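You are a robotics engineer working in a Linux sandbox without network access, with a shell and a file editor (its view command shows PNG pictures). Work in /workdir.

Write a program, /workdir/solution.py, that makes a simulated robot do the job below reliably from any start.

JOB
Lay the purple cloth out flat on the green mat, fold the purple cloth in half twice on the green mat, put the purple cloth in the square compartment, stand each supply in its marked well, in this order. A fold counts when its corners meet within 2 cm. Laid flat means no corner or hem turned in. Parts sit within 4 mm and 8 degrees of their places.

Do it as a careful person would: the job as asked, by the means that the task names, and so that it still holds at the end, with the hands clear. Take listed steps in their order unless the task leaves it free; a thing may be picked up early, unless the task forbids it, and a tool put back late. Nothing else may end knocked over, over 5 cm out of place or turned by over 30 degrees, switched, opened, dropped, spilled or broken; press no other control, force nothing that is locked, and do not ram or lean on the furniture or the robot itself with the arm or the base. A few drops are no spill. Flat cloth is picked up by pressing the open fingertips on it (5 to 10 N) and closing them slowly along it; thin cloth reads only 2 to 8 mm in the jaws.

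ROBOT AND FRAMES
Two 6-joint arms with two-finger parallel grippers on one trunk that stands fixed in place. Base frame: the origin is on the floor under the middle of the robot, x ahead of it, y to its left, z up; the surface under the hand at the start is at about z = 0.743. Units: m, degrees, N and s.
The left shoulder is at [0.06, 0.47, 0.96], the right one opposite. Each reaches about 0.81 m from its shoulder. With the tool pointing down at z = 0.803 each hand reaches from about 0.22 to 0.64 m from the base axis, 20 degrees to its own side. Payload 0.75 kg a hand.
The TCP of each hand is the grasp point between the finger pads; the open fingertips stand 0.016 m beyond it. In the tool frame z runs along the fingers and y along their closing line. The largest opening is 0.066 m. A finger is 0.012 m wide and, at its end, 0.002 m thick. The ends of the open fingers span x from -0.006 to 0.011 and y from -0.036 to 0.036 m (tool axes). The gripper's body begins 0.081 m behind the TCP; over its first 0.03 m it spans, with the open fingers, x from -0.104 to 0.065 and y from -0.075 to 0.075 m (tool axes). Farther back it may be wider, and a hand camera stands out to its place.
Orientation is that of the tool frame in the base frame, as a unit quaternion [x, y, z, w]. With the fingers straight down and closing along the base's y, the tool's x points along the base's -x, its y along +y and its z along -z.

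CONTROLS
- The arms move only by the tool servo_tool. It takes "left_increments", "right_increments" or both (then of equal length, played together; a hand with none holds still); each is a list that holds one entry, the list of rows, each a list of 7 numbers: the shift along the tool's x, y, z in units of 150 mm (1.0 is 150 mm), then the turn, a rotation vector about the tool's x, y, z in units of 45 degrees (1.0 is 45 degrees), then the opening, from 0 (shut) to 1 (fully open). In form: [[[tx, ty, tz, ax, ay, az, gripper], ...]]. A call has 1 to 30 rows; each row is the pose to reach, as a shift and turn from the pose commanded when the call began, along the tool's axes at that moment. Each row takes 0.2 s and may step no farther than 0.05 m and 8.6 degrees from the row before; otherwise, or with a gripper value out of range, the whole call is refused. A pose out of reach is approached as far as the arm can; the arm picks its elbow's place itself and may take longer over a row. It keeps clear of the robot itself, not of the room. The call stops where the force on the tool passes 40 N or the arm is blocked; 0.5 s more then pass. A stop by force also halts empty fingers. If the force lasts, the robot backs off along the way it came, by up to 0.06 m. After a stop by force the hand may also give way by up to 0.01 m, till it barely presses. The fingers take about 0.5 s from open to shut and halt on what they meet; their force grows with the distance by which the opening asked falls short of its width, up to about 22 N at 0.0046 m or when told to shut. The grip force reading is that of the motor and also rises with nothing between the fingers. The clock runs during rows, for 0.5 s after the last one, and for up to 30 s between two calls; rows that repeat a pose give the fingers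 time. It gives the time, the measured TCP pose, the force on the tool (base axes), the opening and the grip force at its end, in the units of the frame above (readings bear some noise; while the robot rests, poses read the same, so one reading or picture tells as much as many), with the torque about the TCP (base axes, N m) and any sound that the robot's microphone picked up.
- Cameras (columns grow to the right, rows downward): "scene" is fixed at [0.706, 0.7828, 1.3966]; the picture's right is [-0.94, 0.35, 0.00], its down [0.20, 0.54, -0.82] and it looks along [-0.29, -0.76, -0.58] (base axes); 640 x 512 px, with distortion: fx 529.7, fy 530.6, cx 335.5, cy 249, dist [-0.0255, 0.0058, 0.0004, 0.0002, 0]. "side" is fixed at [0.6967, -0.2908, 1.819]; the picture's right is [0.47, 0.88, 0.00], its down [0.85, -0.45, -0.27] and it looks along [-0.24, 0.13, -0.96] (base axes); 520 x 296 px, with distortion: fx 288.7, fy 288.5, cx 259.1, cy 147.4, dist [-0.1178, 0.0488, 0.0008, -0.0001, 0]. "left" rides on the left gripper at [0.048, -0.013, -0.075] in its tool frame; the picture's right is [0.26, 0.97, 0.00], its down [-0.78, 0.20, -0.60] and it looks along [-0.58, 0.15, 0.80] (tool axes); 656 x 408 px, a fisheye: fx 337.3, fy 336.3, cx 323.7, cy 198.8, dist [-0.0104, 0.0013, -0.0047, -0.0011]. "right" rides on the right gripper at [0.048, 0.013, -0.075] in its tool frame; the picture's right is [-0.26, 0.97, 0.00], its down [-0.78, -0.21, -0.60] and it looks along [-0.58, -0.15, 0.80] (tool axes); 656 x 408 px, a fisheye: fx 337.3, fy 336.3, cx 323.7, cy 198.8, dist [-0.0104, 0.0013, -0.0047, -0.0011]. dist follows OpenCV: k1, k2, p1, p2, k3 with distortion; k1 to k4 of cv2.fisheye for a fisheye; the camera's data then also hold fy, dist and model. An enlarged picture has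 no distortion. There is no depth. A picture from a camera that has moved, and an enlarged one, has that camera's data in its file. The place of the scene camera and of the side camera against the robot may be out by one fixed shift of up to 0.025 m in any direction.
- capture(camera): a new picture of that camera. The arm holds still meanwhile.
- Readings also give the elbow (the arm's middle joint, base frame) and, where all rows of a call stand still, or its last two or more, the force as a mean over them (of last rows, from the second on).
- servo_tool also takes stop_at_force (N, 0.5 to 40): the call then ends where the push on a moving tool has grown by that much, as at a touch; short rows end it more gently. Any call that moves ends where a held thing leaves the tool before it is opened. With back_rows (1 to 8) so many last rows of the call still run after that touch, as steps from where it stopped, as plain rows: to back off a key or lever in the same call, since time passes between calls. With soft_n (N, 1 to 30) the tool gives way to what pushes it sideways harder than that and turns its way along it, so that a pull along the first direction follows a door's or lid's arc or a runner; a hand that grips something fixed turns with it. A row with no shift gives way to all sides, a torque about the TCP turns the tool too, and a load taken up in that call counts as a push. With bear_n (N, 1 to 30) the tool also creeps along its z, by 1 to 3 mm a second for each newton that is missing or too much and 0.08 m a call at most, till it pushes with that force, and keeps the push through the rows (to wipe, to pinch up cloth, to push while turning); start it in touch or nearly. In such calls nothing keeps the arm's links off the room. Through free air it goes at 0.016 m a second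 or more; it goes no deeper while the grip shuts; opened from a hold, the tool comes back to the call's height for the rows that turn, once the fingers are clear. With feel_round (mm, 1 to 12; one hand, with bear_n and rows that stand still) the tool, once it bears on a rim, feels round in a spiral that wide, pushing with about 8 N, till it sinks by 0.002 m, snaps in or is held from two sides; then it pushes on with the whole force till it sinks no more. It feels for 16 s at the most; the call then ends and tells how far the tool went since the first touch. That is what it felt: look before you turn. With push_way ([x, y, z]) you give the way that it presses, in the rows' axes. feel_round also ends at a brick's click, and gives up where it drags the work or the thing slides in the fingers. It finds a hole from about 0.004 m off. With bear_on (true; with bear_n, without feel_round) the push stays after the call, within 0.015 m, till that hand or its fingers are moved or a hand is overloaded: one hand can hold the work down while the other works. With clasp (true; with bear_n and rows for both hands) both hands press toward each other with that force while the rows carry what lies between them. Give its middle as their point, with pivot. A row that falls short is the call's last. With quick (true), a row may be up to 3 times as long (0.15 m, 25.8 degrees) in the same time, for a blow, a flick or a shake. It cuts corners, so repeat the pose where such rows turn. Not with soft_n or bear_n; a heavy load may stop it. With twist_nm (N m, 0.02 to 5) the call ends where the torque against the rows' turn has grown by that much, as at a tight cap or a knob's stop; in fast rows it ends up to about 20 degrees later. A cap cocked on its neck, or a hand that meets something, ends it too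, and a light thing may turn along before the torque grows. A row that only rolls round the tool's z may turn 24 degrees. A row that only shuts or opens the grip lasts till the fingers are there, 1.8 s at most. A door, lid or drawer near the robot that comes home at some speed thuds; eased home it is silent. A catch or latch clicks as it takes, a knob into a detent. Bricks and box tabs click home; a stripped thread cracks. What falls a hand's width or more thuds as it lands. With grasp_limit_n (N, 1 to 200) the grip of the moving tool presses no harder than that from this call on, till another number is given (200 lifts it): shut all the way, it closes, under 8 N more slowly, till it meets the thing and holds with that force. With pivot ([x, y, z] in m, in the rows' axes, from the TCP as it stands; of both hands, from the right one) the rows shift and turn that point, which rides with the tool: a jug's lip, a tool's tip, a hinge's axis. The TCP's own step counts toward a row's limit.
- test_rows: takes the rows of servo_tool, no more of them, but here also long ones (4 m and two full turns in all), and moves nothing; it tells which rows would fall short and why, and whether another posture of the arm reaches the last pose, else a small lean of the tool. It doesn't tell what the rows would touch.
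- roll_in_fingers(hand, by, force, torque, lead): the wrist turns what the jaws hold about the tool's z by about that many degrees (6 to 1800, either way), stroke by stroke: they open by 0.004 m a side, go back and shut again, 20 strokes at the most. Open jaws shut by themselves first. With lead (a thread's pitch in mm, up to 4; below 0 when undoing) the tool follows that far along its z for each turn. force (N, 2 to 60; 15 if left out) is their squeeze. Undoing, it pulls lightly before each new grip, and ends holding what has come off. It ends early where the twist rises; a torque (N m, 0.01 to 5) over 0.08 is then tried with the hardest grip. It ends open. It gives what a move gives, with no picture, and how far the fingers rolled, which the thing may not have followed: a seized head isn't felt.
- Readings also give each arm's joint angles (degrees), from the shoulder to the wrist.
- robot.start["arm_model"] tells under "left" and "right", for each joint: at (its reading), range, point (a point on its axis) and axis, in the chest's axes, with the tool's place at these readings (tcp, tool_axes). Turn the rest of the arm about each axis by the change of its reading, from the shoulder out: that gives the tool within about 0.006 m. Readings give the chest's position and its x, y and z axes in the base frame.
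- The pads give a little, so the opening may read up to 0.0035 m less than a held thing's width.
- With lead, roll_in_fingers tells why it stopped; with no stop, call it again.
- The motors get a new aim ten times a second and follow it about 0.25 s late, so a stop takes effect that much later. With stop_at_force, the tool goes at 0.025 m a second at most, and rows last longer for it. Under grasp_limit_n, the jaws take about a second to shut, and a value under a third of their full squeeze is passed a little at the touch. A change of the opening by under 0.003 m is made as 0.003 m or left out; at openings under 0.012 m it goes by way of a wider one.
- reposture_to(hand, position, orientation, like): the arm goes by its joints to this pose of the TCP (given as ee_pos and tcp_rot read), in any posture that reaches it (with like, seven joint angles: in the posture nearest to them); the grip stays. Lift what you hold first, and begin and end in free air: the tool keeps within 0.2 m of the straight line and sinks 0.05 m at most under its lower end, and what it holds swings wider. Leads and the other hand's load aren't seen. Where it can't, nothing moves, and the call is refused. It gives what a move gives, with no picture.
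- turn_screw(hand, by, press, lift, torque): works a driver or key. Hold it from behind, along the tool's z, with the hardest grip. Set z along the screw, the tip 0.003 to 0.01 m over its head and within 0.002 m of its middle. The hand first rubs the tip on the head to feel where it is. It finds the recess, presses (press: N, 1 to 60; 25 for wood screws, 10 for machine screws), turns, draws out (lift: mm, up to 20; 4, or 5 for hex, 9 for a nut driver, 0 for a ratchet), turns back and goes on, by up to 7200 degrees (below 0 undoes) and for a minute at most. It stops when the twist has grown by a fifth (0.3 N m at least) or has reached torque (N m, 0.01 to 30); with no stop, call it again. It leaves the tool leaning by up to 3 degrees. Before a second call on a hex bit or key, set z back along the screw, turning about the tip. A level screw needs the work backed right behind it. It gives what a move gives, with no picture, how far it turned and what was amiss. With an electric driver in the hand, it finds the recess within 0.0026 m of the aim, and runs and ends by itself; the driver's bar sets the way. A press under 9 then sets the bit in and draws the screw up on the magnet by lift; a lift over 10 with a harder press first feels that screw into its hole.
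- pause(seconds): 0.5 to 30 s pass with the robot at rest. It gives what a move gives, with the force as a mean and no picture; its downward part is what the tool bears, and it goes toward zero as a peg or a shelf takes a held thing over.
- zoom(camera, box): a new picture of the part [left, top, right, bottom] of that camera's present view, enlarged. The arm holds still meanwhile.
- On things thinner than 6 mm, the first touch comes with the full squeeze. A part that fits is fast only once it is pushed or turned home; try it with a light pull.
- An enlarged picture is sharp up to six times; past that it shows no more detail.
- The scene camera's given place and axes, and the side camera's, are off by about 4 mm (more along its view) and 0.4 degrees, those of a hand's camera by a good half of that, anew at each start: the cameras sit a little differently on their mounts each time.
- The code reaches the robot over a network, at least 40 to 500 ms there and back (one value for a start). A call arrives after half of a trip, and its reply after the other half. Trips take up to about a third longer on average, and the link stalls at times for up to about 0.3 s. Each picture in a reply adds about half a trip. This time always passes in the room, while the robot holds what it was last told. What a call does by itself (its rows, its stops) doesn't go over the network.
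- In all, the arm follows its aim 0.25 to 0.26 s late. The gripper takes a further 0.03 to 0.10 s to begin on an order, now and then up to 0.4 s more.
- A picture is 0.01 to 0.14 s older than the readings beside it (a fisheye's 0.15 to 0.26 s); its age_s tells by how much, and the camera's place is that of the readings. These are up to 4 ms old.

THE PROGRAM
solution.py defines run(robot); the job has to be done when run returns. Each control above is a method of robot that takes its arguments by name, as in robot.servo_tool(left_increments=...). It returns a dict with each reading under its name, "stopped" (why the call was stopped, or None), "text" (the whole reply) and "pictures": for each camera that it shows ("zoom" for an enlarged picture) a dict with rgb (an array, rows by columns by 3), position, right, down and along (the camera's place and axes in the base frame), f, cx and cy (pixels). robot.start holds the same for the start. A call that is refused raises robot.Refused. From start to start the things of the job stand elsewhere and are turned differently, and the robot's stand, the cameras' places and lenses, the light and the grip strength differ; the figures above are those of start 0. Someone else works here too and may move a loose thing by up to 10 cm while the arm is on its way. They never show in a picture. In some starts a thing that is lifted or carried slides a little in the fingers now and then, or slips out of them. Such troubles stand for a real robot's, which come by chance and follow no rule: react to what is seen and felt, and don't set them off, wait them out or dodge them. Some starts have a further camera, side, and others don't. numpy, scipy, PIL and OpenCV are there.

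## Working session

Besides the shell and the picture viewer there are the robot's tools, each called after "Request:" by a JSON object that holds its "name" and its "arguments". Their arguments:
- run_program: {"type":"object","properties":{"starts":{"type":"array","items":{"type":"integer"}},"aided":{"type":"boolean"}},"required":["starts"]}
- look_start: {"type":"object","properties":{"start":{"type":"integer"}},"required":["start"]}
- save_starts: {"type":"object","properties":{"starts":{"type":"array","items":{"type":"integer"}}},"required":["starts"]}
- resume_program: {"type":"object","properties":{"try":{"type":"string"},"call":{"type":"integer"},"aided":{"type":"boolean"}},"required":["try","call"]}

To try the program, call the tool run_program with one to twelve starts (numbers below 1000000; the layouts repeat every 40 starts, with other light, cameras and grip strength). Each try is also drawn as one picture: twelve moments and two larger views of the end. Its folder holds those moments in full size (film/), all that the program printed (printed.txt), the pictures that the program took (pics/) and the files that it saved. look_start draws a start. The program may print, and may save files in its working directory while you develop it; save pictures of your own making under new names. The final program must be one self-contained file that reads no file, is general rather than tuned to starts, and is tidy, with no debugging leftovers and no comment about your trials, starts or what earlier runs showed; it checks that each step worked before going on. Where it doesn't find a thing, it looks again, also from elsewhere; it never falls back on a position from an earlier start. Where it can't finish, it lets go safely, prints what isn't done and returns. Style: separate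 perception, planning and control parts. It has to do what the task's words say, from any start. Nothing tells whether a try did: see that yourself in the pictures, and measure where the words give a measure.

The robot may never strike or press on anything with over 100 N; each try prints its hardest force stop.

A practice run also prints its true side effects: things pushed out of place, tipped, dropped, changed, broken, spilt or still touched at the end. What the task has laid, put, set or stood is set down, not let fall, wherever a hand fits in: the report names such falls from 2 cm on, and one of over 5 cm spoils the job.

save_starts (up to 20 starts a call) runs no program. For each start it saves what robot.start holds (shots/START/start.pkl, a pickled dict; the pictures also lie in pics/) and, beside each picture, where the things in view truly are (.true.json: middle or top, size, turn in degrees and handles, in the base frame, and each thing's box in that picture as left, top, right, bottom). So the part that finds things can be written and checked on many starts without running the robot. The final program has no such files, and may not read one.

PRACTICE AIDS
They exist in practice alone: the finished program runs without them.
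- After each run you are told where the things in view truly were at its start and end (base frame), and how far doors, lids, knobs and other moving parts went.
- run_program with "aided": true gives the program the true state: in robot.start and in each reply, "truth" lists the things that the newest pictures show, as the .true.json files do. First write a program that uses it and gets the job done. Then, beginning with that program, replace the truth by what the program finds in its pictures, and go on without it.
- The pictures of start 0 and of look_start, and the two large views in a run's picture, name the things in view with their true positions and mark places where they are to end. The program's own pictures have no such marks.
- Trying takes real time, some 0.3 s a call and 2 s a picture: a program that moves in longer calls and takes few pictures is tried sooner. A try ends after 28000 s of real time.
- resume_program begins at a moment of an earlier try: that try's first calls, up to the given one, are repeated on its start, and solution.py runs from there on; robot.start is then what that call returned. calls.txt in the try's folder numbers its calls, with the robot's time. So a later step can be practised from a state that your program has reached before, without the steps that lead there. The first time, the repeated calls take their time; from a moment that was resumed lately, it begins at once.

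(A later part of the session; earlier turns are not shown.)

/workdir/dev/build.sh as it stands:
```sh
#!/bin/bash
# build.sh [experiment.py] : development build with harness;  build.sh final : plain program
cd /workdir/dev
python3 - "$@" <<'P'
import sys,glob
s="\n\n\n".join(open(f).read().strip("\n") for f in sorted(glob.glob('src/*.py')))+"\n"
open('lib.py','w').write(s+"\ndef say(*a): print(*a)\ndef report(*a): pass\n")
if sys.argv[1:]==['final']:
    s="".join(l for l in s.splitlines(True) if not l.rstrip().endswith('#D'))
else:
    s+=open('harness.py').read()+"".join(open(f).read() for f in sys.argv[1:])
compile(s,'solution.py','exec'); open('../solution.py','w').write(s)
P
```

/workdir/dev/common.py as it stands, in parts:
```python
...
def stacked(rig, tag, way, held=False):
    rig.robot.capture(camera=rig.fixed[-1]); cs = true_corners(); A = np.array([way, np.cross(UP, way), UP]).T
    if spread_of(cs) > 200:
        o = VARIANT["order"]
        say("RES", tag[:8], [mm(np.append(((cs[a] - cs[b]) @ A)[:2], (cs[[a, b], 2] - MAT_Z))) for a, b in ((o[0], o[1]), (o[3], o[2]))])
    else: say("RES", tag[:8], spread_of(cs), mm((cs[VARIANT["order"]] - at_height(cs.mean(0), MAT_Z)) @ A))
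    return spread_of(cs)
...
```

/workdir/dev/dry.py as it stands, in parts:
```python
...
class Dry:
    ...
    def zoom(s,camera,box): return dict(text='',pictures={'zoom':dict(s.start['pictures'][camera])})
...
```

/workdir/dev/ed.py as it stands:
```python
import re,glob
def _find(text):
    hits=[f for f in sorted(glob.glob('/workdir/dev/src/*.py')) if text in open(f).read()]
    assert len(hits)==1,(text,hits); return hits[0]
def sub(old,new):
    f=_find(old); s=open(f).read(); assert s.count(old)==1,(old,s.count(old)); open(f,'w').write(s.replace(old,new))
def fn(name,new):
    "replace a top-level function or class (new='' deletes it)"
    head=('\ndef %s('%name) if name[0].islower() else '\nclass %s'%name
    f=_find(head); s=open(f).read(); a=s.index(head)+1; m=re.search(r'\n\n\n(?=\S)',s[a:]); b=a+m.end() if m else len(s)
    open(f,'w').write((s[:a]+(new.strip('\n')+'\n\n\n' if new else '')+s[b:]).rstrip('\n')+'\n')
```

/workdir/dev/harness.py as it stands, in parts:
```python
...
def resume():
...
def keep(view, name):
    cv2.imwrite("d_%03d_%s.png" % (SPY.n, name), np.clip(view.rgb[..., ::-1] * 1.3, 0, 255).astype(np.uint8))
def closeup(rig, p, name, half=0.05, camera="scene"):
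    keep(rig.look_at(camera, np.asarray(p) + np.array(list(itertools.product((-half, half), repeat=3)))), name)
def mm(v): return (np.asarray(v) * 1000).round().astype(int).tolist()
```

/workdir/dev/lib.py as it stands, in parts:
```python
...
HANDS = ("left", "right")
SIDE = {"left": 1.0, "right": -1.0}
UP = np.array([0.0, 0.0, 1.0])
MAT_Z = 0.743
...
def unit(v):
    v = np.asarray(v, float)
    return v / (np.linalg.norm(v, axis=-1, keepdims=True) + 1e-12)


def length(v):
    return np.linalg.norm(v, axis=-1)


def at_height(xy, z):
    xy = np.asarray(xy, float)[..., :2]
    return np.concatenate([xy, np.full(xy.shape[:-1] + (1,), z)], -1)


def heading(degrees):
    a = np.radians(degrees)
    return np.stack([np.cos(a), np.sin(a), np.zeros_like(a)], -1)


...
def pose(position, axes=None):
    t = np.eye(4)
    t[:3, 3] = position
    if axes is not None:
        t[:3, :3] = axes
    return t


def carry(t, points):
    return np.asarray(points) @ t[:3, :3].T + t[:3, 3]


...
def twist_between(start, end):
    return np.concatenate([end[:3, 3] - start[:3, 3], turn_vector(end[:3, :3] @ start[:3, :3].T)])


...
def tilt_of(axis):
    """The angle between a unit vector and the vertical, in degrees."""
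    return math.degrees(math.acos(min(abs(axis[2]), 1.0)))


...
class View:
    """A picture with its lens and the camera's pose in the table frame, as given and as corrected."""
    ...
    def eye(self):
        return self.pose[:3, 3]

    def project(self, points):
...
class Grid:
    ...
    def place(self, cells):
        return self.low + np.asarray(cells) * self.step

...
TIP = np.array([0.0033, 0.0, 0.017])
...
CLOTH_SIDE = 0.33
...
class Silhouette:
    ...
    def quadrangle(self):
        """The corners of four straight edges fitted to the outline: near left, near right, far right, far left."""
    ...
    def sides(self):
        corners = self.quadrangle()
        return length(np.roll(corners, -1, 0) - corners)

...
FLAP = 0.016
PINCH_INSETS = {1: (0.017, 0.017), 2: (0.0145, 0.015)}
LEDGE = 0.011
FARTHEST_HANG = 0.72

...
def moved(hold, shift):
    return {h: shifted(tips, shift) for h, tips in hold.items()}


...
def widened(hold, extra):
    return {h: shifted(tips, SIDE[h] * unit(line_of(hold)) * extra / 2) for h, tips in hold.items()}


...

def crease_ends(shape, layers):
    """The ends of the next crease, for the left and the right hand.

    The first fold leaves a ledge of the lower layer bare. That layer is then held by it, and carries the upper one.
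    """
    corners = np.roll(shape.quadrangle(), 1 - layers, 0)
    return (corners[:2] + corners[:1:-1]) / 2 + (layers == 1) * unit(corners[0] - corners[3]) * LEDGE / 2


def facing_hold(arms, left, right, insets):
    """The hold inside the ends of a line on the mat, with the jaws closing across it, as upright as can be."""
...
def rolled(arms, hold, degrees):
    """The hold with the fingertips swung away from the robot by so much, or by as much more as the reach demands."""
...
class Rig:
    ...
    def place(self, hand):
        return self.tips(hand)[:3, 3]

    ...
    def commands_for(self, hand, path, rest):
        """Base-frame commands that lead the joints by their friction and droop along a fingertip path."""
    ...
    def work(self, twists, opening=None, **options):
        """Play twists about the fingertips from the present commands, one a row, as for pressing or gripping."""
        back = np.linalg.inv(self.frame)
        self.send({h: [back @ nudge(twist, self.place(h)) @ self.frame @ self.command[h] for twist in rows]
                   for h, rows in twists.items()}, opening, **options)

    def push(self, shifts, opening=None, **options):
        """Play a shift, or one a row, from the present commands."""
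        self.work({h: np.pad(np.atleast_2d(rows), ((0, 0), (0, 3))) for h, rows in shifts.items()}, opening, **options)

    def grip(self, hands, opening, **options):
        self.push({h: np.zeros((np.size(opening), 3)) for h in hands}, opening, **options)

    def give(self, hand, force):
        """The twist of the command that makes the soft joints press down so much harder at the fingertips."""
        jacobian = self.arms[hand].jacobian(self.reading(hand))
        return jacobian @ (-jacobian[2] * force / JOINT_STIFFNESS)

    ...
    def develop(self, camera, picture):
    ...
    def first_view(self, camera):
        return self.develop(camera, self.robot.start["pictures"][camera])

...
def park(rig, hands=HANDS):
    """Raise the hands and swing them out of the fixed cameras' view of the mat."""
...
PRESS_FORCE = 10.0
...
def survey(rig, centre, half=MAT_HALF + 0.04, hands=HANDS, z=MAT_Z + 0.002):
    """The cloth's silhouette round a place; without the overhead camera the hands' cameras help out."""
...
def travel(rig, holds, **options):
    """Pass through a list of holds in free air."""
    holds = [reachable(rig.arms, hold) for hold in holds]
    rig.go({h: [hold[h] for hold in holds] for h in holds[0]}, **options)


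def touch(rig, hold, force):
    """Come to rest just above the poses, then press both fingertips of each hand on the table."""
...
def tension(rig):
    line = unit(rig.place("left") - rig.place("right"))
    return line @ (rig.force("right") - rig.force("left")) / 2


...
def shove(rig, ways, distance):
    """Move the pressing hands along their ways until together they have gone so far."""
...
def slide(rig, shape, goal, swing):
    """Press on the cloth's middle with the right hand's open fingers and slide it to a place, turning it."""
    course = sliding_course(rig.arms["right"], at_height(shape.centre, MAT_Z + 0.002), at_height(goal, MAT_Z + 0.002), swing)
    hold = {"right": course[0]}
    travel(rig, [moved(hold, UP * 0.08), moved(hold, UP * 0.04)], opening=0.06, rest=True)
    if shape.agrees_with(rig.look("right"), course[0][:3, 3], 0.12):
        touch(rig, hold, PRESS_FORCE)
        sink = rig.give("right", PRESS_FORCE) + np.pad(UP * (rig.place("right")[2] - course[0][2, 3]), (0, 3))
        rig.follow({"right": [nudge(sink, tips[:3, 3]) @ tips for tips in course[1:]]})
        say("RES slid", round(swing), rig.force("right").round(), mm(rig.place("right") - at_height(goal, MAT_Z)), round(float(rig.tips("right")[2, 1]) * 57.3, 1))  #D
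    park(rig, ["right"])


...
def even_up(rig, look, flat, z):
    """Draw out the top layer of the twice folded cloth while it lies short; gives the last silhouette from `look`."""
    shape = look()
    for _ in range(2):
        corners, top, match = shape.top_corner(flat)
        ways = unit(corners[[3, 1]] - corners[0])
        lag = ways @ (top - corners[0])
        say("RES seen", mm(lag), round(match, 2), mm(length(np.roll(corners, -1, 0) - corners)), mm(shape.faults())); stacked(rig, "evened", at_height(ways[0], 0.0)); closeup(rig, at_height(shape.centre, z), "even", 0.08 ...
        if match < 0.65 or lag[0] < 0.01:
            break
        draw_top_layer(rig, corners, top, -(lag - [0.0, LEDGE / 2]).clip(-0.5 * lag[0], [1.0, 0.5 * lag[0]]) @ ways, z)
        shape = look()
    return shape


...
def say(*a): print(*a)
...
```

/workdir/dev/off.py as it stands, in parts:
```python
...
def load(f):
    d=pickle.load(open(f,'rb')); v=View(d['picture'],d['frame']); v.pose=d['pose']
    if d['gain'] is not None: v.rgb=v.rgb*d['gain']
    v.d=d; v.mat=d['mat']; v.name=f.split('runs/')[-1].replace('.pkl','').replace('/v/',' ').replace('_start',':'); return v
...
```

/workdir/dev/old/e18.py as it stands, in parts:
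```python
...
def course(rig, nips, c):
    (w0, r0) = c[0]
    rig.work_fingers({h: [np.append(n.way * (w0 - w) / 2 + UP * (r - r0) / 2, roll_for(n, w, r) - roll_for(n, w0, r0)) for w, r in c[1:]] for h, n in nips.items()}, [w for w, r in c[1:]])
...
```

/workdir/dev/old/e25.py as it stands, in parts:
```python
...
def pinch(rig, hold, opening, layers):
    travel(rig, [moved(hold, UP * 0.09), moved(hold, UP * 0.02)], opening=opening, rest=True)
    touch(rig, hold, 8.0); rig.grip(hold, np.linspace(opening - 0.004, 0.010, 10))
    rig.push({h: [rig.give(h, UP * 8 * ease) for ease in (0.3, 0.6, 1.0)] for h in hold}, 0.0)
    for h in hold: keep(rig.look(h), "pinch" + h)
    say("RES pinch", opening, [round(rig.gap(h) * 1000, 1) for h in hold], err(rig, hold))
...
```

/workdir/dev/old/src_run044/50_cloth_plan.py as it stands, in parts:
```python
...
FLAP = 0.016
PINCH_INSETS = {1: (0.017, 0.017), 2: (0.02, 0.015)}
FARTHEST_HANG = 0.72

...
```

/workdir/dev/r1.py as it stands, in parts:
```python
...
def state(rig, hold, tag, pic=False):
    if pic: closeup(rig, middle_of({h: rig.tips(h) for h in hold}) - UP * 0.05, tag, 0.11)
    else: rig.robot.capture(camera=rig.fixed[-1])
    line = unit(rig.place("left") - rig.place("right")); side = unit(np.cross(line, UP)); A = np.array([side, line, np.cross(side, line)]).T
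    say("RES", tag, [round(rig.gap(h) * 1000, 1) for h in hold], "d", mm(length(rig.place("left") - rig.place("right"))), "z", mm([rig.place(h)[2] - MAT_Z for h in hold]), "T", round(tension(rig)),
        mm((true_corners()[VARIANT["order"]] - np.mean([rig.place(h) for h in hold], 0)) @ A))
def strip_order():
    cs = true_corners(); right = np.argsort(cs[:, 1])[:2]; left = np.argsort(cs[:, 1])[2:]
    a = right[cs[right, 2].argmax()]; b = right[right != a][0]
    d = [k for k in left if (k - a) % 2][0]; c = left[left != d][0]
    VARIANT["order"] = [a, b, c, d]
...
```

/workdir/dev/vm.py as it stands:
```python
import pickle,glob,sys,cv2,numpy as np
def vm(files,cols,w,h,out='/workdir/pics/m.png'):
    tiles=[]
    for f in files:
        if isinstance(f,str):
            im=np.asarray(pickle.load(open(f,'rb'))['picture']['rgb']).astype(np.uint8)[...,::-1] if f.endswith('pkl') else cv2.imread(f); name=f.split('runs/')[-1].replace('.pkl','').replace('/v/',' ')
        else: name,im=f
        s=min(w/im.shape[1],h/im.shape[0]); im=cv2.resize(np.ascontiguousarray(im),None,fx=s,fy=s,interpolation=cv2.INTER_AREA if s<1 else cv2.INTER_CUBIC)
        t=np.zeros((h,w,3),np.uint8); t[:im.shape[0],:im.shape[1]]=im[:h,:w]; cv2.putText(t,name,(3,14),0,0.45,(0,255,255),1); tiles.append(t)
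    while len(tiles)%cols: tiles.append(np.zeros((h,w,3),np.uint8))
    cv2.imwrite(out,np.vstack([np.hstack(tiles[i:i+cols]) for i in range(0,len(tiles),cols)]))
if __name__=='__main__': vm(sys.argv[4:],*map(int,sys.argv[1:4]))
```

View /workdir/pics/m.png

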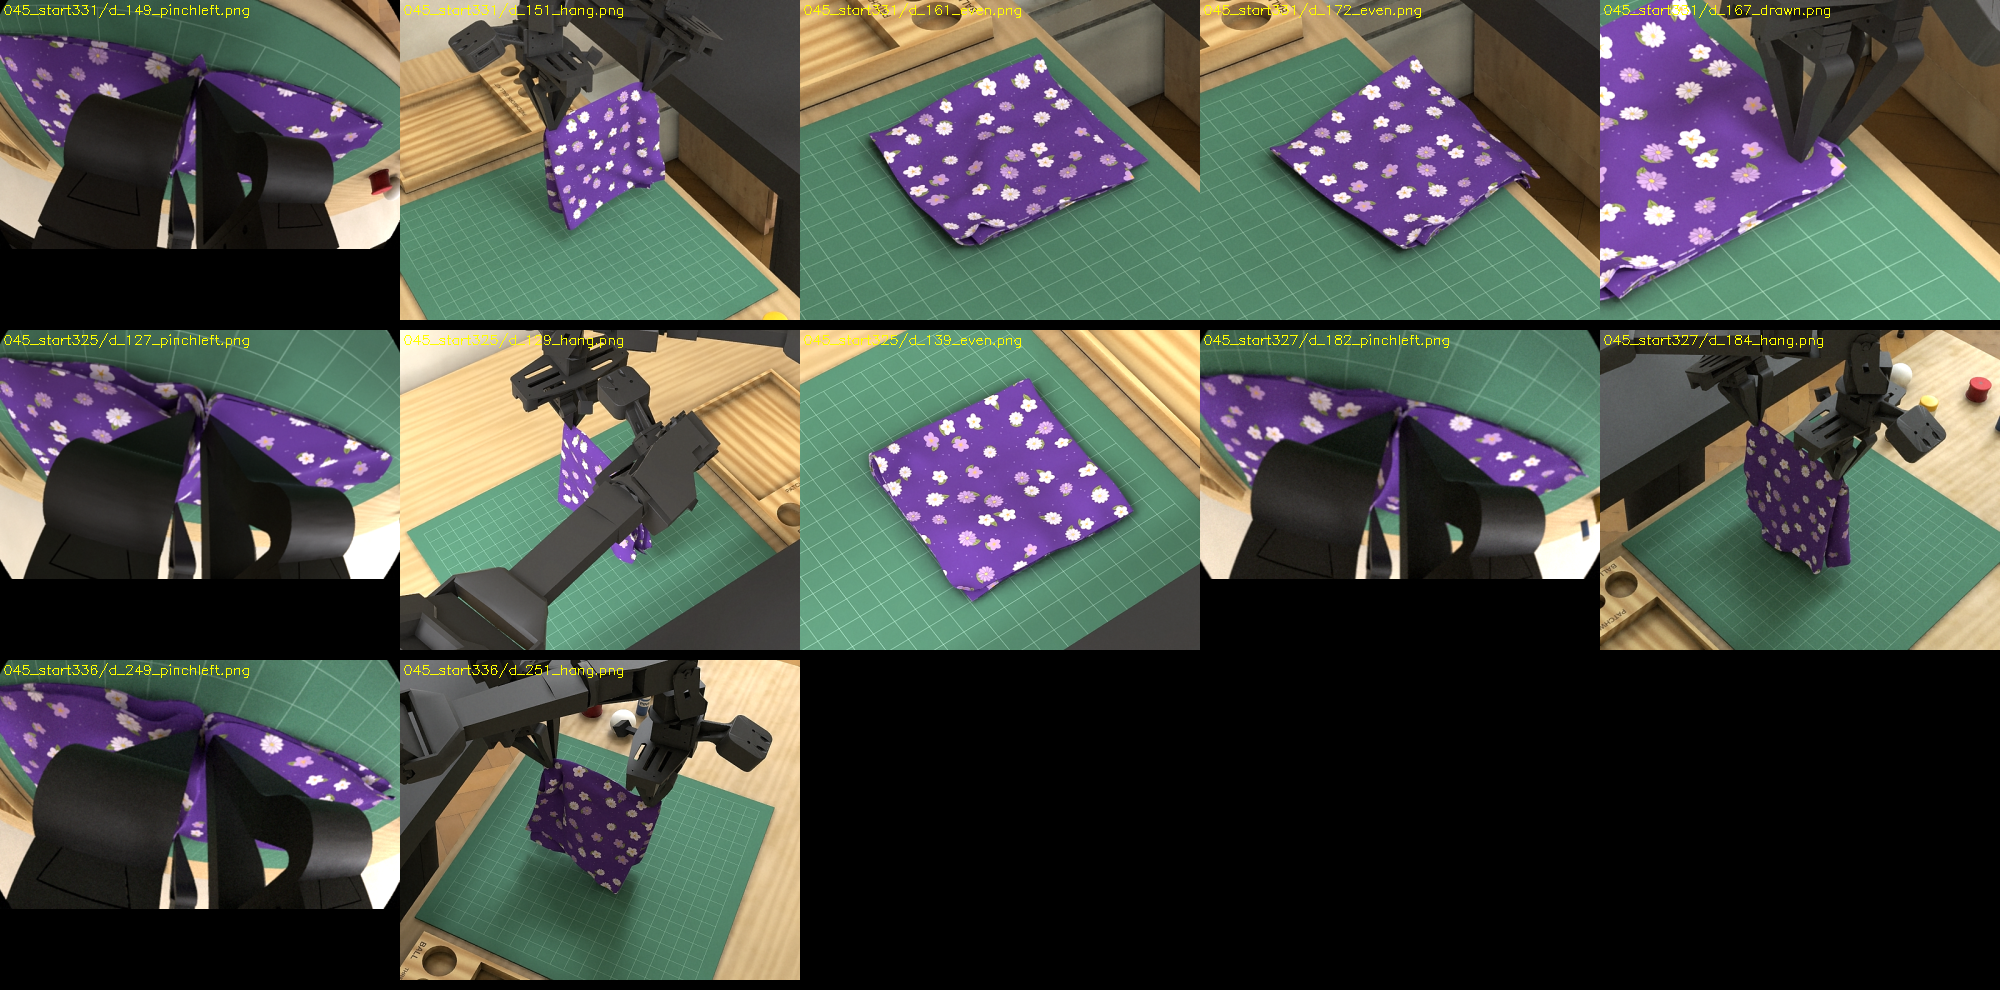

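```bash
cd /workdir/runs; for r in 040 041 042; do echo "== $r"; ls -d ${r}_*; awk '/^def experiment/{p=1} p' ${r}_*/solution.py | cut -c1-170 | head -32; grep -h "RES" ${r}_*/log.txt | cut -c1-190 | head -12; done
```

```text
== 040
040_start257
def experiment(robot):
    rig, mat = resume(); shape = survey(rig, mat); strip_order()
    hold = crease_ends(rig.arms, np.roll(shape.quadrangle(), -1, 0), PINCH_INSETS[2])
    travel(rig, [moved(hold, UP * 0.09), moved(hold, UP * 0.03)], opening=PINCH_OPENING, rest=True)
    force = 15.0
    touch(rig, hold, force); state(rig, hold, "touch")
    rig.grip(hold, np.append(np.linspace(PINCH_OPENING - 0.004, 0.013, 9), [0.0, 0.0])); state(rig, hold, "shut")
    rig.work({h: [-rig.give(h, force * ease) for ease in (0.2, 0.4, 0.6)] for h in hold}, 0.0); state(rig, hold, "eased")
    slack = widened(hold, -0.008)
    crease = np.array([max(0.35, mat[0] - 0.10), mat[1] - 0.09, MAT_Z]) + [CLOTH_SIDE / 4 - FLAP, 0.0, 0.010]
    drop, swing = CLOTH_SIDE / 2 - 0.01, wrap(90 - bearing(line_of(hold)))
    travel(rig, [rolled(rig.arms, moved(slack, UP * height), 0.0) for height in (0.015, 0.03, 0.05, 0.18)], pace=0.03); state(rig, hold, "up", True)
    turning = [rolled(rig.arms, placed(slack, middle_of(hold) + UP * 0.18, part), 0.0) for part in np.linspace(0, swing, 2 + int(abs(swing) / 20))[1:]]
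    places = way_over_edge(crease, drop, mat)
    course = [rolled(rig.arms, placed(slack, place, swing), -18.0) for place in places]
    travel(rig, turning + course[:2], pace=0.03); state(rig, hold, "swung", True)
    course = [rolled(rig.arms, placed(widened(hold, -0.002), place, swing), -18.0) for place in places]
    travel(rig, course[2:], pace=0.02, rest=True)
    finish_lay(rig, course, hold)
    stacked(rig, "released", heading(0.0)); closeup(rig, crease - [0.07, 0, 0], "Fs", 0.09); checkpoint(rig, "F2")
[#0 182s r522] RESUME /workdir/runs/038_start257/log.pkl
[#13 197s r568] RES touch [46.2, 46.2] d 136 z [4, 1] T -1 [[-165, 86, -1], [-170, 86, -3], [168, 82, -3], [171, 81, 0]]
[#15 205s r637] RES shut [5.0, 3.3] d 135 z [4, 1] T 1 [[-149, 86, -1], [-154, 86, -3], [152, 85, -3], [154, 85, 0]]
[#17 206s r650] RES eased [4.3, 3.3] d 135 z [4, 2] T 1 [[-150, 87, -2], [-155, 87, -4], [152, 84, -3], [153, 84, 0]]
[#19 209s r682] RES up [2.3, 3.3] d 124 z [176, 176] T 0 [[-34, 72, -144], [-38, 34, -175], [33, 28, -175], [13, 81, -153]]
[#21 215s r752] RES swung [2.3, 3.3] d 127 z [177, 175] T 5 [[2, 80, -147], [29, 14, -177], [78, -20, -175], [6, 74, -156]]
[#25 226s r839] RES released 111 [[6, 43, 4], [-47, -43, 1], [31, -52, 1], [9, 53, 1]]
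== 041
041_start257
def experiment(robot):
    rig, mat = resume(); shape = survey(rig, mat); strip_order(); o = VARIANT["order"]
    q = at_height(shape.quadrangle(), MAT_Z); along = unit(q[0] - q[1]); inward = np.cross(along, UP)
    nips = {"left": nip_options(rig.arms["left"], q[0] - along * 0.012, inward, 0.025)[0][1]._replace(step=0.002),
            "right": nip_options(rig.arms["right"], q[1] + along * 0.012, inward, 0.032)[0][1]._replace(step=0.002)}
    def tell(tag, pic=True):
        if pic: closeup(rig, nips["left"].tips[:3, 3] + inward * 0.012 + UP * 0.008, tag, 0.025)
        rig.robot.capture(camera="side")
        cs = true_corners(); A = np.array([inward, UP]).T
        say("RES", tag, [(round(rig.gap(h) * 1000, 1), round(rig.force(h)[2]), mm((rig.place(h) - nips[h].tips[:3, 3]) @ A), mm((cs[k] - nips[h].tips[:3, 3]) @ A)) for h,
    widths = np.array([0.040, 0.035, 0.030, 0.026, 0.022, 0.018, 0.0145, 0.011, 0.008])
    hover = {h: astride(nip, widths[0], nip.step) for h, nip in nips.items()}
    travel(rig, [moved(hover, UP * 0.09), moved(hover, UP * 0.035)], opening=widths[0], rest=True)
    courses = {h: [astride(nip, w, nip.step) for w in widths] for h, nip in nips.items()}
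    touch(rig, {h: p[0] for h, p in courses.items()}, PRESS_FORCE); tell("touch")
    for a, b in ((0, 4), (4, 6), (6, 8)):
        stroke(rig, {h: p[a:b + 1] for h, p in courses.items()}, widths[a:b + 1]); tell("w%d" % (widths[b] * 1000))
    stroke(rig, {h: p[::-1] for h, p in courses.items()}, widths[::-1]); tell("reopened")
    stroke(rig, courses, widths); tell("again")
    rig.work({h: [np.pad(nip.way * 0.003, (0, 3)) - rig.give(h, PRESS_FORCE * ease) for ease in (0.3, 0.5, 0.7, 1.0)] for h, nip in nips.items()}, [widths[-1], 0.0]); tel
    travel(rig, [moved(closed(nips), UP * 0.025)], opening=0.0, pace=0.014); tell("lifted")
[#0 182s r1] RESUME /workdir/runs/040_start257/log.pkl
[#10 192s r25] RES touch [(39.9, 12, [4, 1], [[3, 5], [3, 1]]), (40.3, 15, [13, 1], [[2, 2], [3, 1]])]
[#13 194s r42] RES w22 [(22.1, 11, [12, 1], [[4, 7], [2, 1]]), (20.8, 18, [20, 1], [[10, 4], [10, 3]])]
[#16 196s r56] RES w14 [(13.2, 17, [17, 1], [[12, 14], [11, 1]]), (14.5, 24, [26, 1], [[19, 4], [24, 13]])]
[#20 200s r85] RES w8 [(7.6, 6, [21, 1], [[17, 14], [18, 0]]), (7.3, 5, [32, 1], [[28, 4], [33, 13]])]
[#23 203s r106] RES reopened [(40.3, 2, [10, 1], [[17, 12], [18, 1]]), (39.9, 3, [17, 1], [[15, 8], [28, 13]])]
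[#27 208s r138] RES again [(7.9, 4, [22, 1], [[19, 14], [23, 0]]), (10.6, 4, [31, 1], [[25, 10], [30, 14]])]
[#30 210s r153] RES shut [(2.3, 0, [25, 3], [[23, 16], [21, 1]]), (8.9, 3, [34, 2], [[28, 10], [33, 14]])]
[#33 212s r163] RES lifted [(2.3, -1, [27, 26], [[27, 40], [9, 2]]), (8.9, -2, [32, 21], [[28, 32], [31, 30]])]
== 042
042_start257
def experiment(robot):
    rig, mat = resume(); shape = survey(rig, mat); strip_order(); o = VARIANT["order"]
    q = at_height(shape.quadrangle(), MAT_Z); M, C = (q[0] + q[1]) / 2, (q[2] + q[3]) / 2; inward = unit(C - M); side = np.cross(UP, inward)
    A = np.array([inward, side, UP]).T
    hold = {"left": pose(M + inward * 0.016, tool_axes(bearing(inward), 41.0)), "right": pose(C - inward * 0.015, tool_axes(bearing(inward), 4.0))}
    def tell(tag):
        keep(rig.look("left"), tag + "L"); closeup(rig, M + inward * 0.03 + UP * 0.015, tag, 0.04)
        say("RES", tag, [round(rig.gap(h) * 1000, 1) for h in hold], round(rig.force("left")[2]), mm((rig.place("left") - M) @ A), mm((true_corners()[o] - M) @ A))
    L = lambda x, y, z: pose(M + A @ [x, y, z], hold["left"][:3, :3])
    travel(rig, [moved(hold, UP * 0.09), moved(hold, UP * 0.03)], opening=PINCH_OPENING, rest=True)
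    pinch(rig, hold, 15.0); tell("pinched")
    travel(rig, [moved(hold, UP * 0.022)], pace=0.01); tell("raised")
    rig.follow({"left": [L(0.016, 0, 0.022), L(0.012, 0, 0.022), L(0.0, 0, 0.022), L(-0.016, 0, 0.02), L(-0.018, 0.012, 0.015), L(-0.018, 0.022, 0.009)]}, [0.02, 0.044], 
    rig.follow({"left": [L(x, 0.022, 0.009) for x in np.linspace(-0.012, 0.014, 5)]}, rest=True); tell("in")
    widths = np.linspace(0.044, 0.0, 8)[1:]
    rig.follow({"left": [L(0.014, w / 2, 0.009) for w in widths]}, widths, rest=True); tell("shut")
    up = {"left": L(0.014, 0.0, 0.06), "right": shifted(hold["right"], UP * 0.07)}
    travel(rig, [up], pace=0.02); tell("up")
[#0 182s r1] RESUME /workdir/runs/041_start257/log.pkl
[#17 203s r98] RES pinched [4.0, 2.6] 0 [20, -4, 9] [[3, -138, 1], [8, -153, 1], [-1, 150, 1], [-1, 150, 4]]
[#20 204s r109] RES raised [4.0, 2.6] -3 [19, -3, 36] [[3, -133, 1], [8, -149, 1], [-4, 143, 1], [-3, 144, 4]]
[#23 207s r124] RES out [43.9, 2.6] 0 [-14, 17, 22] [[4, -132, 1], [8, -148, 1], [-3, 142, 1], [-3, 143, 4]]
[#26 210s r135] RES in [43.9, 2.6] 0 [18, 13, 33] [[4, -132, 1], [8, -148, 1], [-3, 142, 1], [-3, 142, 4]]
[#29 213s r148] RES shut [4.0, 2.6] 0 [17, -6, 32] [[4, -132, 1], [8, -147, 1], [-3, 141, 1], [-2, 142, 4]]
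[#32 215s r158] RES up [4.0, 2.6] -3 [16, -5, 79] [[17, -112, 1], [22, -127, 1], [4, 113, 1], [4, 114, 5]]
```

```bash
cd /workdir/dev; python3 - <<'E'
from ed import *
sub('''(0.0145, 0.015)}
LEDGE = 0.011
''','''(0.02, 0.015)}
''')
fn('crease_ends','''
def crease_ends(shape, layers):
    """The ends of the next crease, for the left and the right hand."""
    corners = np.roll(shape.quadrangle(), 1 - layers, 0)
    return (corners[:2] + corners[:1:-1]) / 2
''')
sub('-(lag - [0.0, LEDGE / 2]).clip(','-lag.clip(')
sub('''        touch(rig, hold, PRESS_FORCE)
        sink = rig.give("right", PRESS_FORCE) + np.pad(UP * (rig.place("right")[2] - course[0][2, 3]), (0, 3))
''','''        touch(rig, hold, 8.0)
        sink = rig.lead("right", course[0])
''')
sub('''    def give(self, hand, force):''','''    def lead(self, hand, tips):
        """The twist about the fingertips by which the command now lies beyond the one that rests at this pose."""
        resting = self.frame @ self.commands_for(hand, [tips], True)[-1]
        return twist_between(tips, self.frame @ self.command[hand] @ np.linalg.inv(resting) @ tips)

    def give(self, hand, force):''')
E
cat > x.py <<'E'
def peek(rig, tag):
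    v = rig.first_view("left"); p = v.project(rig.place("left")[None] * 0 + carry(v.pose @ np.linalg.inv(v.nominal) @ rig.frame @ pose(SPY.start["left_ee_pos"], Rotation.from_quat(SPY.start["left_tcp_rot"]).as_matrix()), TIP + [0.008, 0, 0]))[0]
    keep(rig.develop("left", rig.robot.zoom(camera="left", box=[int(p[0] - 120), max(int(p[1] - 75), 0), int(p[0] + 120), int(p[1] + 75)])["pictures"]["zoom"]), tag)
def draw_out(rig, shape):
    q = at_height(shape.quadrangle(), MAT_Z); ends = (0.6 * q[0] + 0.4 * q[3], 0.6 * q[1] + 0.4 * q[2]); line = unit(ends[0] - ends[1])
    hold = facing_hold(rig.arms, *ends, (0.035, 0.035))
    travel(rig, [moved(hold, UP * 0.08), moved(hold, UP * 0.02)], opening=0.06, rest=True)
    touch(rig, hold, 5.0)
    shove(rig, {h: SIDE[h] * line for h in HANDS}, CLOTH_SIDE + 0.016 - length(ends[0] - ends[1]))
    say("RES drawn out T", round(tension(rig)))
    park(rig)
def experiment(robot):
    rig, mat = resume(); shape = survey(rig, mat); strip_order()
    for width, force in ((0.036, 15.0), (0.036, 9.0), (0.046, 15.0)):
        hold = facing_hold(rig.arms, *crease_ends(shape, 2), PINCH_INSETS[2])
        travel(rig, [moved(hold, UP * 0.09), moved(hold, UP * 0.03)], opening=width, rest=True)
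        touch(rig, hold, force); state(rig, hold, "touch"); peek(rig, "a")
        rig.grip(hold, np.linspace(width - 0.004, width - 0.012, 3)); peek(rig, "b")
        rig.grip(hold, np.arange(width - 0.0155, 0.009, -0.0035)); state(rig, hold, "ten"); peek(rig, "c")
        rig.work({h: [-rig.give(h, force * ease) for ease in (0.3, 0.6, 1.0)] for h in hold}, 0.0); state(rig, hold, "shut"); peek(rig, "d")
        travel(rig, [moved(hold, UP * 0.015), moved(hold, UP * 0.035)], pace=0.02); state(rig, hold, "up"); peek(rig, "e")
        if width > 0.04: return
        travel(rig, [moved(hold, UP * 0.012)], pace=0.02); rig.grip(hold, 0.04); park(rig)
        draw_out(rig, survey(rig, mat)); shape = survey(rig, mat); stacked(rig, "reset", heading(0.0))
E
./build.sh common.py r1.py x.py; python3 - <<'E'
import pickle,numpy as np
from lib import *
s=pickle.load(open('/workdir/shots/0/start.pkl','rb'))
v=View(s['pictures']['left'],np.eye(4)); v.pose=v.nominal
print(v.project(carry(pose(s["left_ee_pos"], Rotation.from_quat(s["left_tcp_rot"]).as_matrix()), TIP + [0.008, 0, 0])[None]))
E
```

```text
[[332.52021147 114.5140453 ]]
```

Request:
{"name": "resume_program", "arguments": {"try": "038_start257", "call": 119, "aided": true}}

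```text
start 257: the program ran to its end; ended at 301 s after 103 calls; force stops 0; side effects: kit crepe is still touched; picture: runs/046_start257/film.png
truly, at the start (base frame, m): purple cloth middle [0.533, 0.312, 0.766], its own corners [[0.482, 0.407, 0.741], [0.488, 0.288, 0.741], [0.468, 0.223, 0.741], [0.558, 0.383, 0.756]], 18% lying open; green mat top [0.425, -0.04, 0.743], turned -90.0 degrees; square compartment top [0.452, -0.395, 0.745], turned -90.0 degrees; small foam ball middle [0.276, 0.293, 0.762], turned -73.0 degrees; small glue pot middle [0.319, 0.213, 0.761], turned 55.0 degrees; blue pin tube middle [0.369, 0.327, 0.764], turned 68.0 degrees; red ribbon roll middle [0.388, 0.434, 0.755], turned 10.0 degrees; gold thread bobbin middle [0.379, 0.236, 0.76], turned 75.0 degrees
truly, at the end (base frame, m): purple cloth middle [0.399, -0.051, 0.755], its own corners [[0.352, -0.204, 0.744], [0.354, -0.206, 0.745], [0.285, 0.064, 0.747], [0.298, 0.077, 0.744]], 44% lying open; green mat top [0.425, -0.04, 0.743], turned -90.0 degrees; square compartment top [0.452, -0.395, 0.745], turned -90.0 degrees; small foam ball middle [0.276, 0.293, 0.762], turned -73.0 degrees; small glue pot middle [0.319, 0.213, 0.761], turned 55.0 degrees; blue pin tube middle [0.369, 0.327, 0.764], turned 68.0 degrees; red ribbon roll middle [0.388, 0.434, 0.755], turned 10.0 degrees; gold thread bobbin middle [0.379, 0.236, 0.76], turned 75.0 degrees; wooden kit case middle [0.41, -0.395, 0.752], turned -90.0 degrees
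```

```bash
cd /workdir/dev; grep -E "RES|REPLY|Error|File" ../runs/046_*/log.txt | cut -c1-190; python3 vm.py 5 400 260 ../runs/046_start257/d_*.png
```

```text
[#0 182s r1] RESUME /workdir/runs/044_start257/log.pkl
[#12 197s r36] RES touch [34.3, 34.3] d 136 z [4, 1] T -3 [[-165, 87, -1], [-170, 86, -3], [166, 84, -3], [168, 84, 0]]
[#14 199s r49] REPLY servo_tool ['stopped in row 3 (left hand): the held thing left the tool; the commanded pose is now the measured one']
[#18 202s r71] RES ten [9.6, 8.9] d 136 z [4, 2] T -2 [[-155, 83, -3], [-161, 82, -4], [159, 81, -4], [156, 83, -1]]
[#21 204s r90] RES shut [2.6, 4.0] d 135 z [6, 2] T -3 [[-150, 84, -5], [-160, 83, -5], [160, 81, -5], [153, 85, -2]]
[#24 206s r111] RES up [2.6, 3.3] d 134 z [56, 43] T 0 [[-133, 85, -58], [-143, 83, -57], [153, 69, -56], [138, 81, -55]]
[#39 226s r199] RES drawn out T 10
[#43 230s r215] RES reset [[-2, 0, 2, 1], [-12, -10, 4, 1]]
[#50 241s r248] RES touch [35.6, 36.3] d 135 z [4, 2] T 4 [[-163, 88, -3], [-162, 85, -3], [174, 75, -3], [165, 87, -1]]
[#54 246s r276] REPLY servo_tool ['stopped in row 4 (left hand): the held thing left the tool; the commanded pose is now the measured one']
[#56 247s r282] RES ten [8.9, 9.6] d 136 z [4, 4] T 2 [[-153, 82, -2], [-154, 81, -3], [164, 74, -3], [151, 87, 0]]
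[#59 250s r298] RES shut [2.6, 3.6] d 136 z [9, 3] T -4 [[-148, 86, -9], [-151, 84, -9], [167, 70, -8], [154, 85, -6]]
[#62 251s r314] RES up [2.6, 3.6] d 137 z [42, 48] T -1 [[-138, 81, -41], [-140, 79, -41], [152, 72, -41], [138, 86, -37]]
[#79 274s r381] RES drawn out T 9
[#83 278s r393] RES reset [[-1, -4, 2, 1], [-13, -9, 5, 1]]
[#90 290s r423] RES touch [45.9, 45.5] d 135 z [4, 1] T -3 [[-165, 86, -2], [-162, 85, -3], [172, 74, -3], [166, 88, 1]]
[#94 295s r464] REPLY servo_tool ['stopped in row 7 (left hand): the held thing left the tool; the commanded pose is now the measured one']
[#96 296s r474] RES ten [9.2, 8.6] d 134 z [5, 1] T -3 [[-150, 87, -3], [-147, 87, -4], [155, 74, -4], [150, 88, 1]]
[#99 298s r497] RES shut [2.6, 4.0] d 134 z [9, 6] T 5 [[-142, 94, -8], [-139, 95, -9], [160, 70, -8], [154, 84, -6]]
[#102 300s r521] RES up [2.6, 4.0] d 136 z [45, 47] T -5 [[-138, 85, -43], [-135, 86, -44], [150, 70, -44], [141, 85, -41]]
```

View /workdir/pics/m.png

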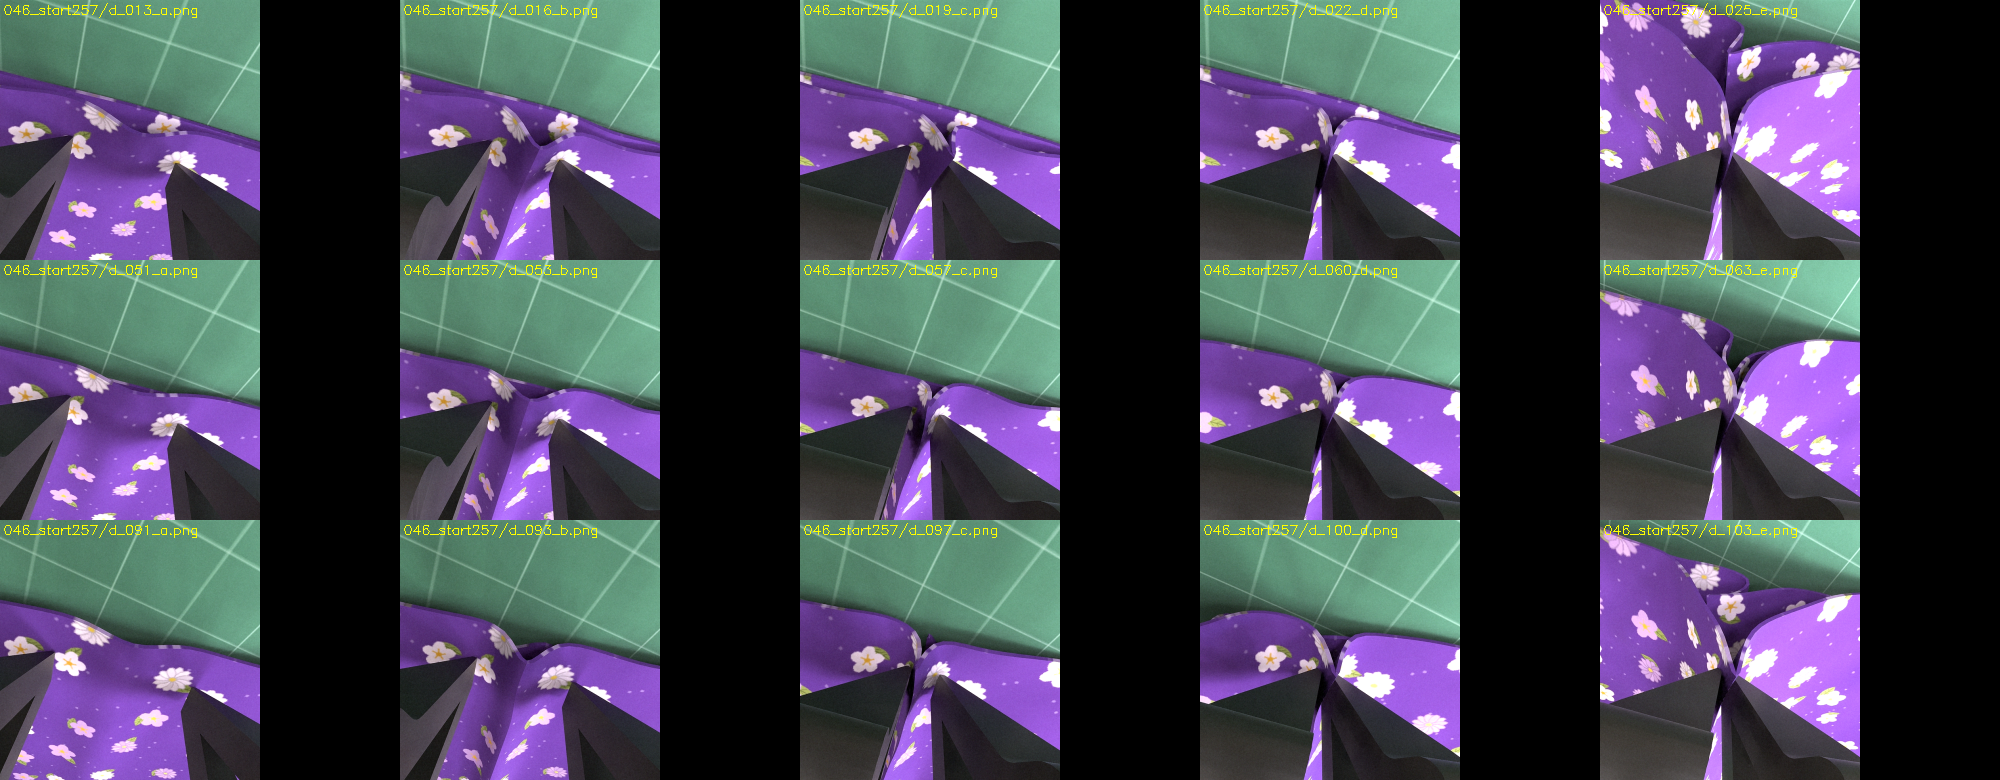

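```bash
cd /workdir/dev; sed -n '1,/^def experiment/p' x.py | head -n -1 > r2.py; cat >> r2.py <<'E'
def run_number(): return int(re.findall(r"(\d+)_start", os.getcwd())[-1])
def hump(rig, shape, span, gather):
    q = at_height(shape.quadrangle(), MAT_Z); ends = (0.55 * q[0] + 0.45 * q[3], 0.55 * q[1] + 0.45 * q[2]); line = unit(ends[0] - ends[1]); mid = (ends[0] + ends[1]) / 2
    last = facing_hold(rig.arms, mid + line * (span / 2 - gather), mid - line * (span / 2 - gather), (0, 0)); hold = widened(last, 2 * gather)
    say("RES hump tilts", [round(tilt_of(t[:3, 2])) for t in hold.values()])
    travel(rig, [moved(hold, UP * 0.08), moved(hold, UP * 0.02)], opening=0.064, rest=True)
    touch(rig, hold, 6.0)
    rig.push({h: np.outer(np.linspace(0, 1, 8)[1:], -SIDE[h] * line * (gather + 0.004)) for h in HANDS}); state(rig, hold, "humped"); closeup(rig, mid, "humped", 0.1)
    park(rig); stacked(rig, "hump", heading(0.0)); closeup(rig, mid, "hump", 0.1)
E
cat > x.py <<'E'
def experiment(robot):
    rig, mat = resume(); shape = survey(rig, mat); strip_order()
    span, gather, width, force = {47: (0.19, 0.03, 0.040, 12.0), 48: (0.20, 0.045, 0.062, 10.0)}[run_number()]
    hump(rig, shape, span, gather); shape = survey(rig, mat); say("RES", mm(shape.sides()))
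    hold = facing_hold(rig.arms, *crease_ends(shape, 2), PINCH_INSETS[2])
    travel(rig, [moved(hold, UP * 0.11), moved(hold, UP * 0.06)], opening=width, rest=True); peek(rig, "0")
    touch(rig, hold, force); state(rig, hold, "touch"); peek(rig, "a")
    rig.grip(hold, np.linspace(width - 0.004, 0.01, 9)); peek(rig, "c")
    rig.work({h: [-rig.give(h, force * ease) for ease in (0.3, 0.6, 1.0)] for h in hold}, 0.0); state(rig, hold, "shut")
    travel(rig, [moved(hold, UP * 0.015), moved(hold, UP * 0.035)], pace=0.02); peek(rig, "e")
    travel(rig, [rolled(rig.arms, moved(widened(hold, 0.003), UP * 0.18), 0.0)], pace=0.03, rest=True); state(rig, hold, "hang", True)
E
./build.sh common.py r1.py r2.py x.py
```

```text
(no output)
```

Request:
{"name": "resume_program", "arguments": {"try": "038_start257", "call": 119, "aided": true}}

```text
start 257: the program ran to its end; ended at 227 s after 33 calls; force stops 0; side effects: kit crepe is still touched; picture: runs/047_start257/film.png
truly, at the start (base frame, m): purple cloth middle [0.533, 0.312, 0.766], its own corners [[0.482, 0.407, 0.741], [0.488, 0.288, 0.741], [0.468, 0.223, 0.741], [0.558, 0.383, 0.756]], 18% lying open; green mat top [0.425, -0.04, 0.743], turned -90.0 degrees; square compartment top [0.452, -0.395, 0.745], turned -90.0 degrees; small foam ball middle [0.276, 0.293, 0.762], turned -73.0 degrees; small glue pot middle [0.319, 0.213, 0.761], turned 55.0 degrees; blue pin tube middle [0.369, 0.327, 0.764], turned 68.0 degrees; red ribbon roll middle [0.388, 0.434, 0.755], turned 10.0 degrees; gold thread bobbin middle [0.379, 0.236, 0.76], turned 75.0 degrees
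truly, at the end (base frame, m): purple cloth middle [0.413, -0.06, 0.846], its own corners [[0.388, -0.093, 0.744], [0.318, -0.074, 0.76], [0.34, -0.049, 0.785], [0.388, -0.038, 0.755]], 10% lying open; green mat top [0.425, -0.04, 0.743], turned -90.0 degrees; square compartment top [0.452, -0.395, 0.745], turned -90.0 degrees; small foam ball middle [0.276, 0.293, 0.762], turned -73.0 degrees; small glue pot middle [0.319, 0.213, 0.761], turned 55.0 degrees; blue pin tube middle [0.369, 0.327, 0.764], turned 68.0 degrees; red ribbon roll middle [0.388, 0.434, 0.755], turned 10.0 degrees; gold thread bobbin middle [0.379, 0.236, 0.76], turned 75.0 degrees; wooden kit case middle [0.41, -0.395, 0.752], turned -90.0 degrees
```

```bash
cd /workdir/dev; grep -E "RES|REPLY|Error|File" ../runs/047_*/log.txt | cut -c1-190; python3 vm.py 4 400 330 ../runs/047_start257/d_*.png
```

```text
[#0 182s r1] RESUME /workdir/runs/046_start257/log.pkl
[#4 184s r6] RES hump tilts [22, 6]
[#11 195s r42] RES humped [64.0, 64.0] d 125 z [4, 2] T -7 [[-72, -135, 2], [-70, -140, 0], [-75, 134, -4], [-75, 137, 0]]
[#14 200s r56] RES hump [[0, 5, 3, 1], [1, 2, 4, 1]]
[#17 200s r60] RES [277, 169, 276, 170]
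[#23 210s r85] RES touch [40.3, 40.3] d 137 z [4, 2] T 3 [[-133, 90, -2], [-138, 90, -4], [146, 81, -3], [148, 81, 0]]
[#25 213s r104] REPLY servo_tool ['stopped in row 4 (left hand): the held thing left the tool; the commanded pose is now the measured one']
[#29 222s r163] RES shut [2.3, 4.0] d 138 z [6, 8] T 2 [[-124, 101, -3], [-130, 100, -5], [141, 73, -5], [139, 75, -2]]
[#33 226s r191] RES hang [2.3, 4.0] d 137 z [184, 191] T 2 [[-11, 90, -167], [-34, 21, -186], [23, 19, -176], [15, 66, -142]]
```

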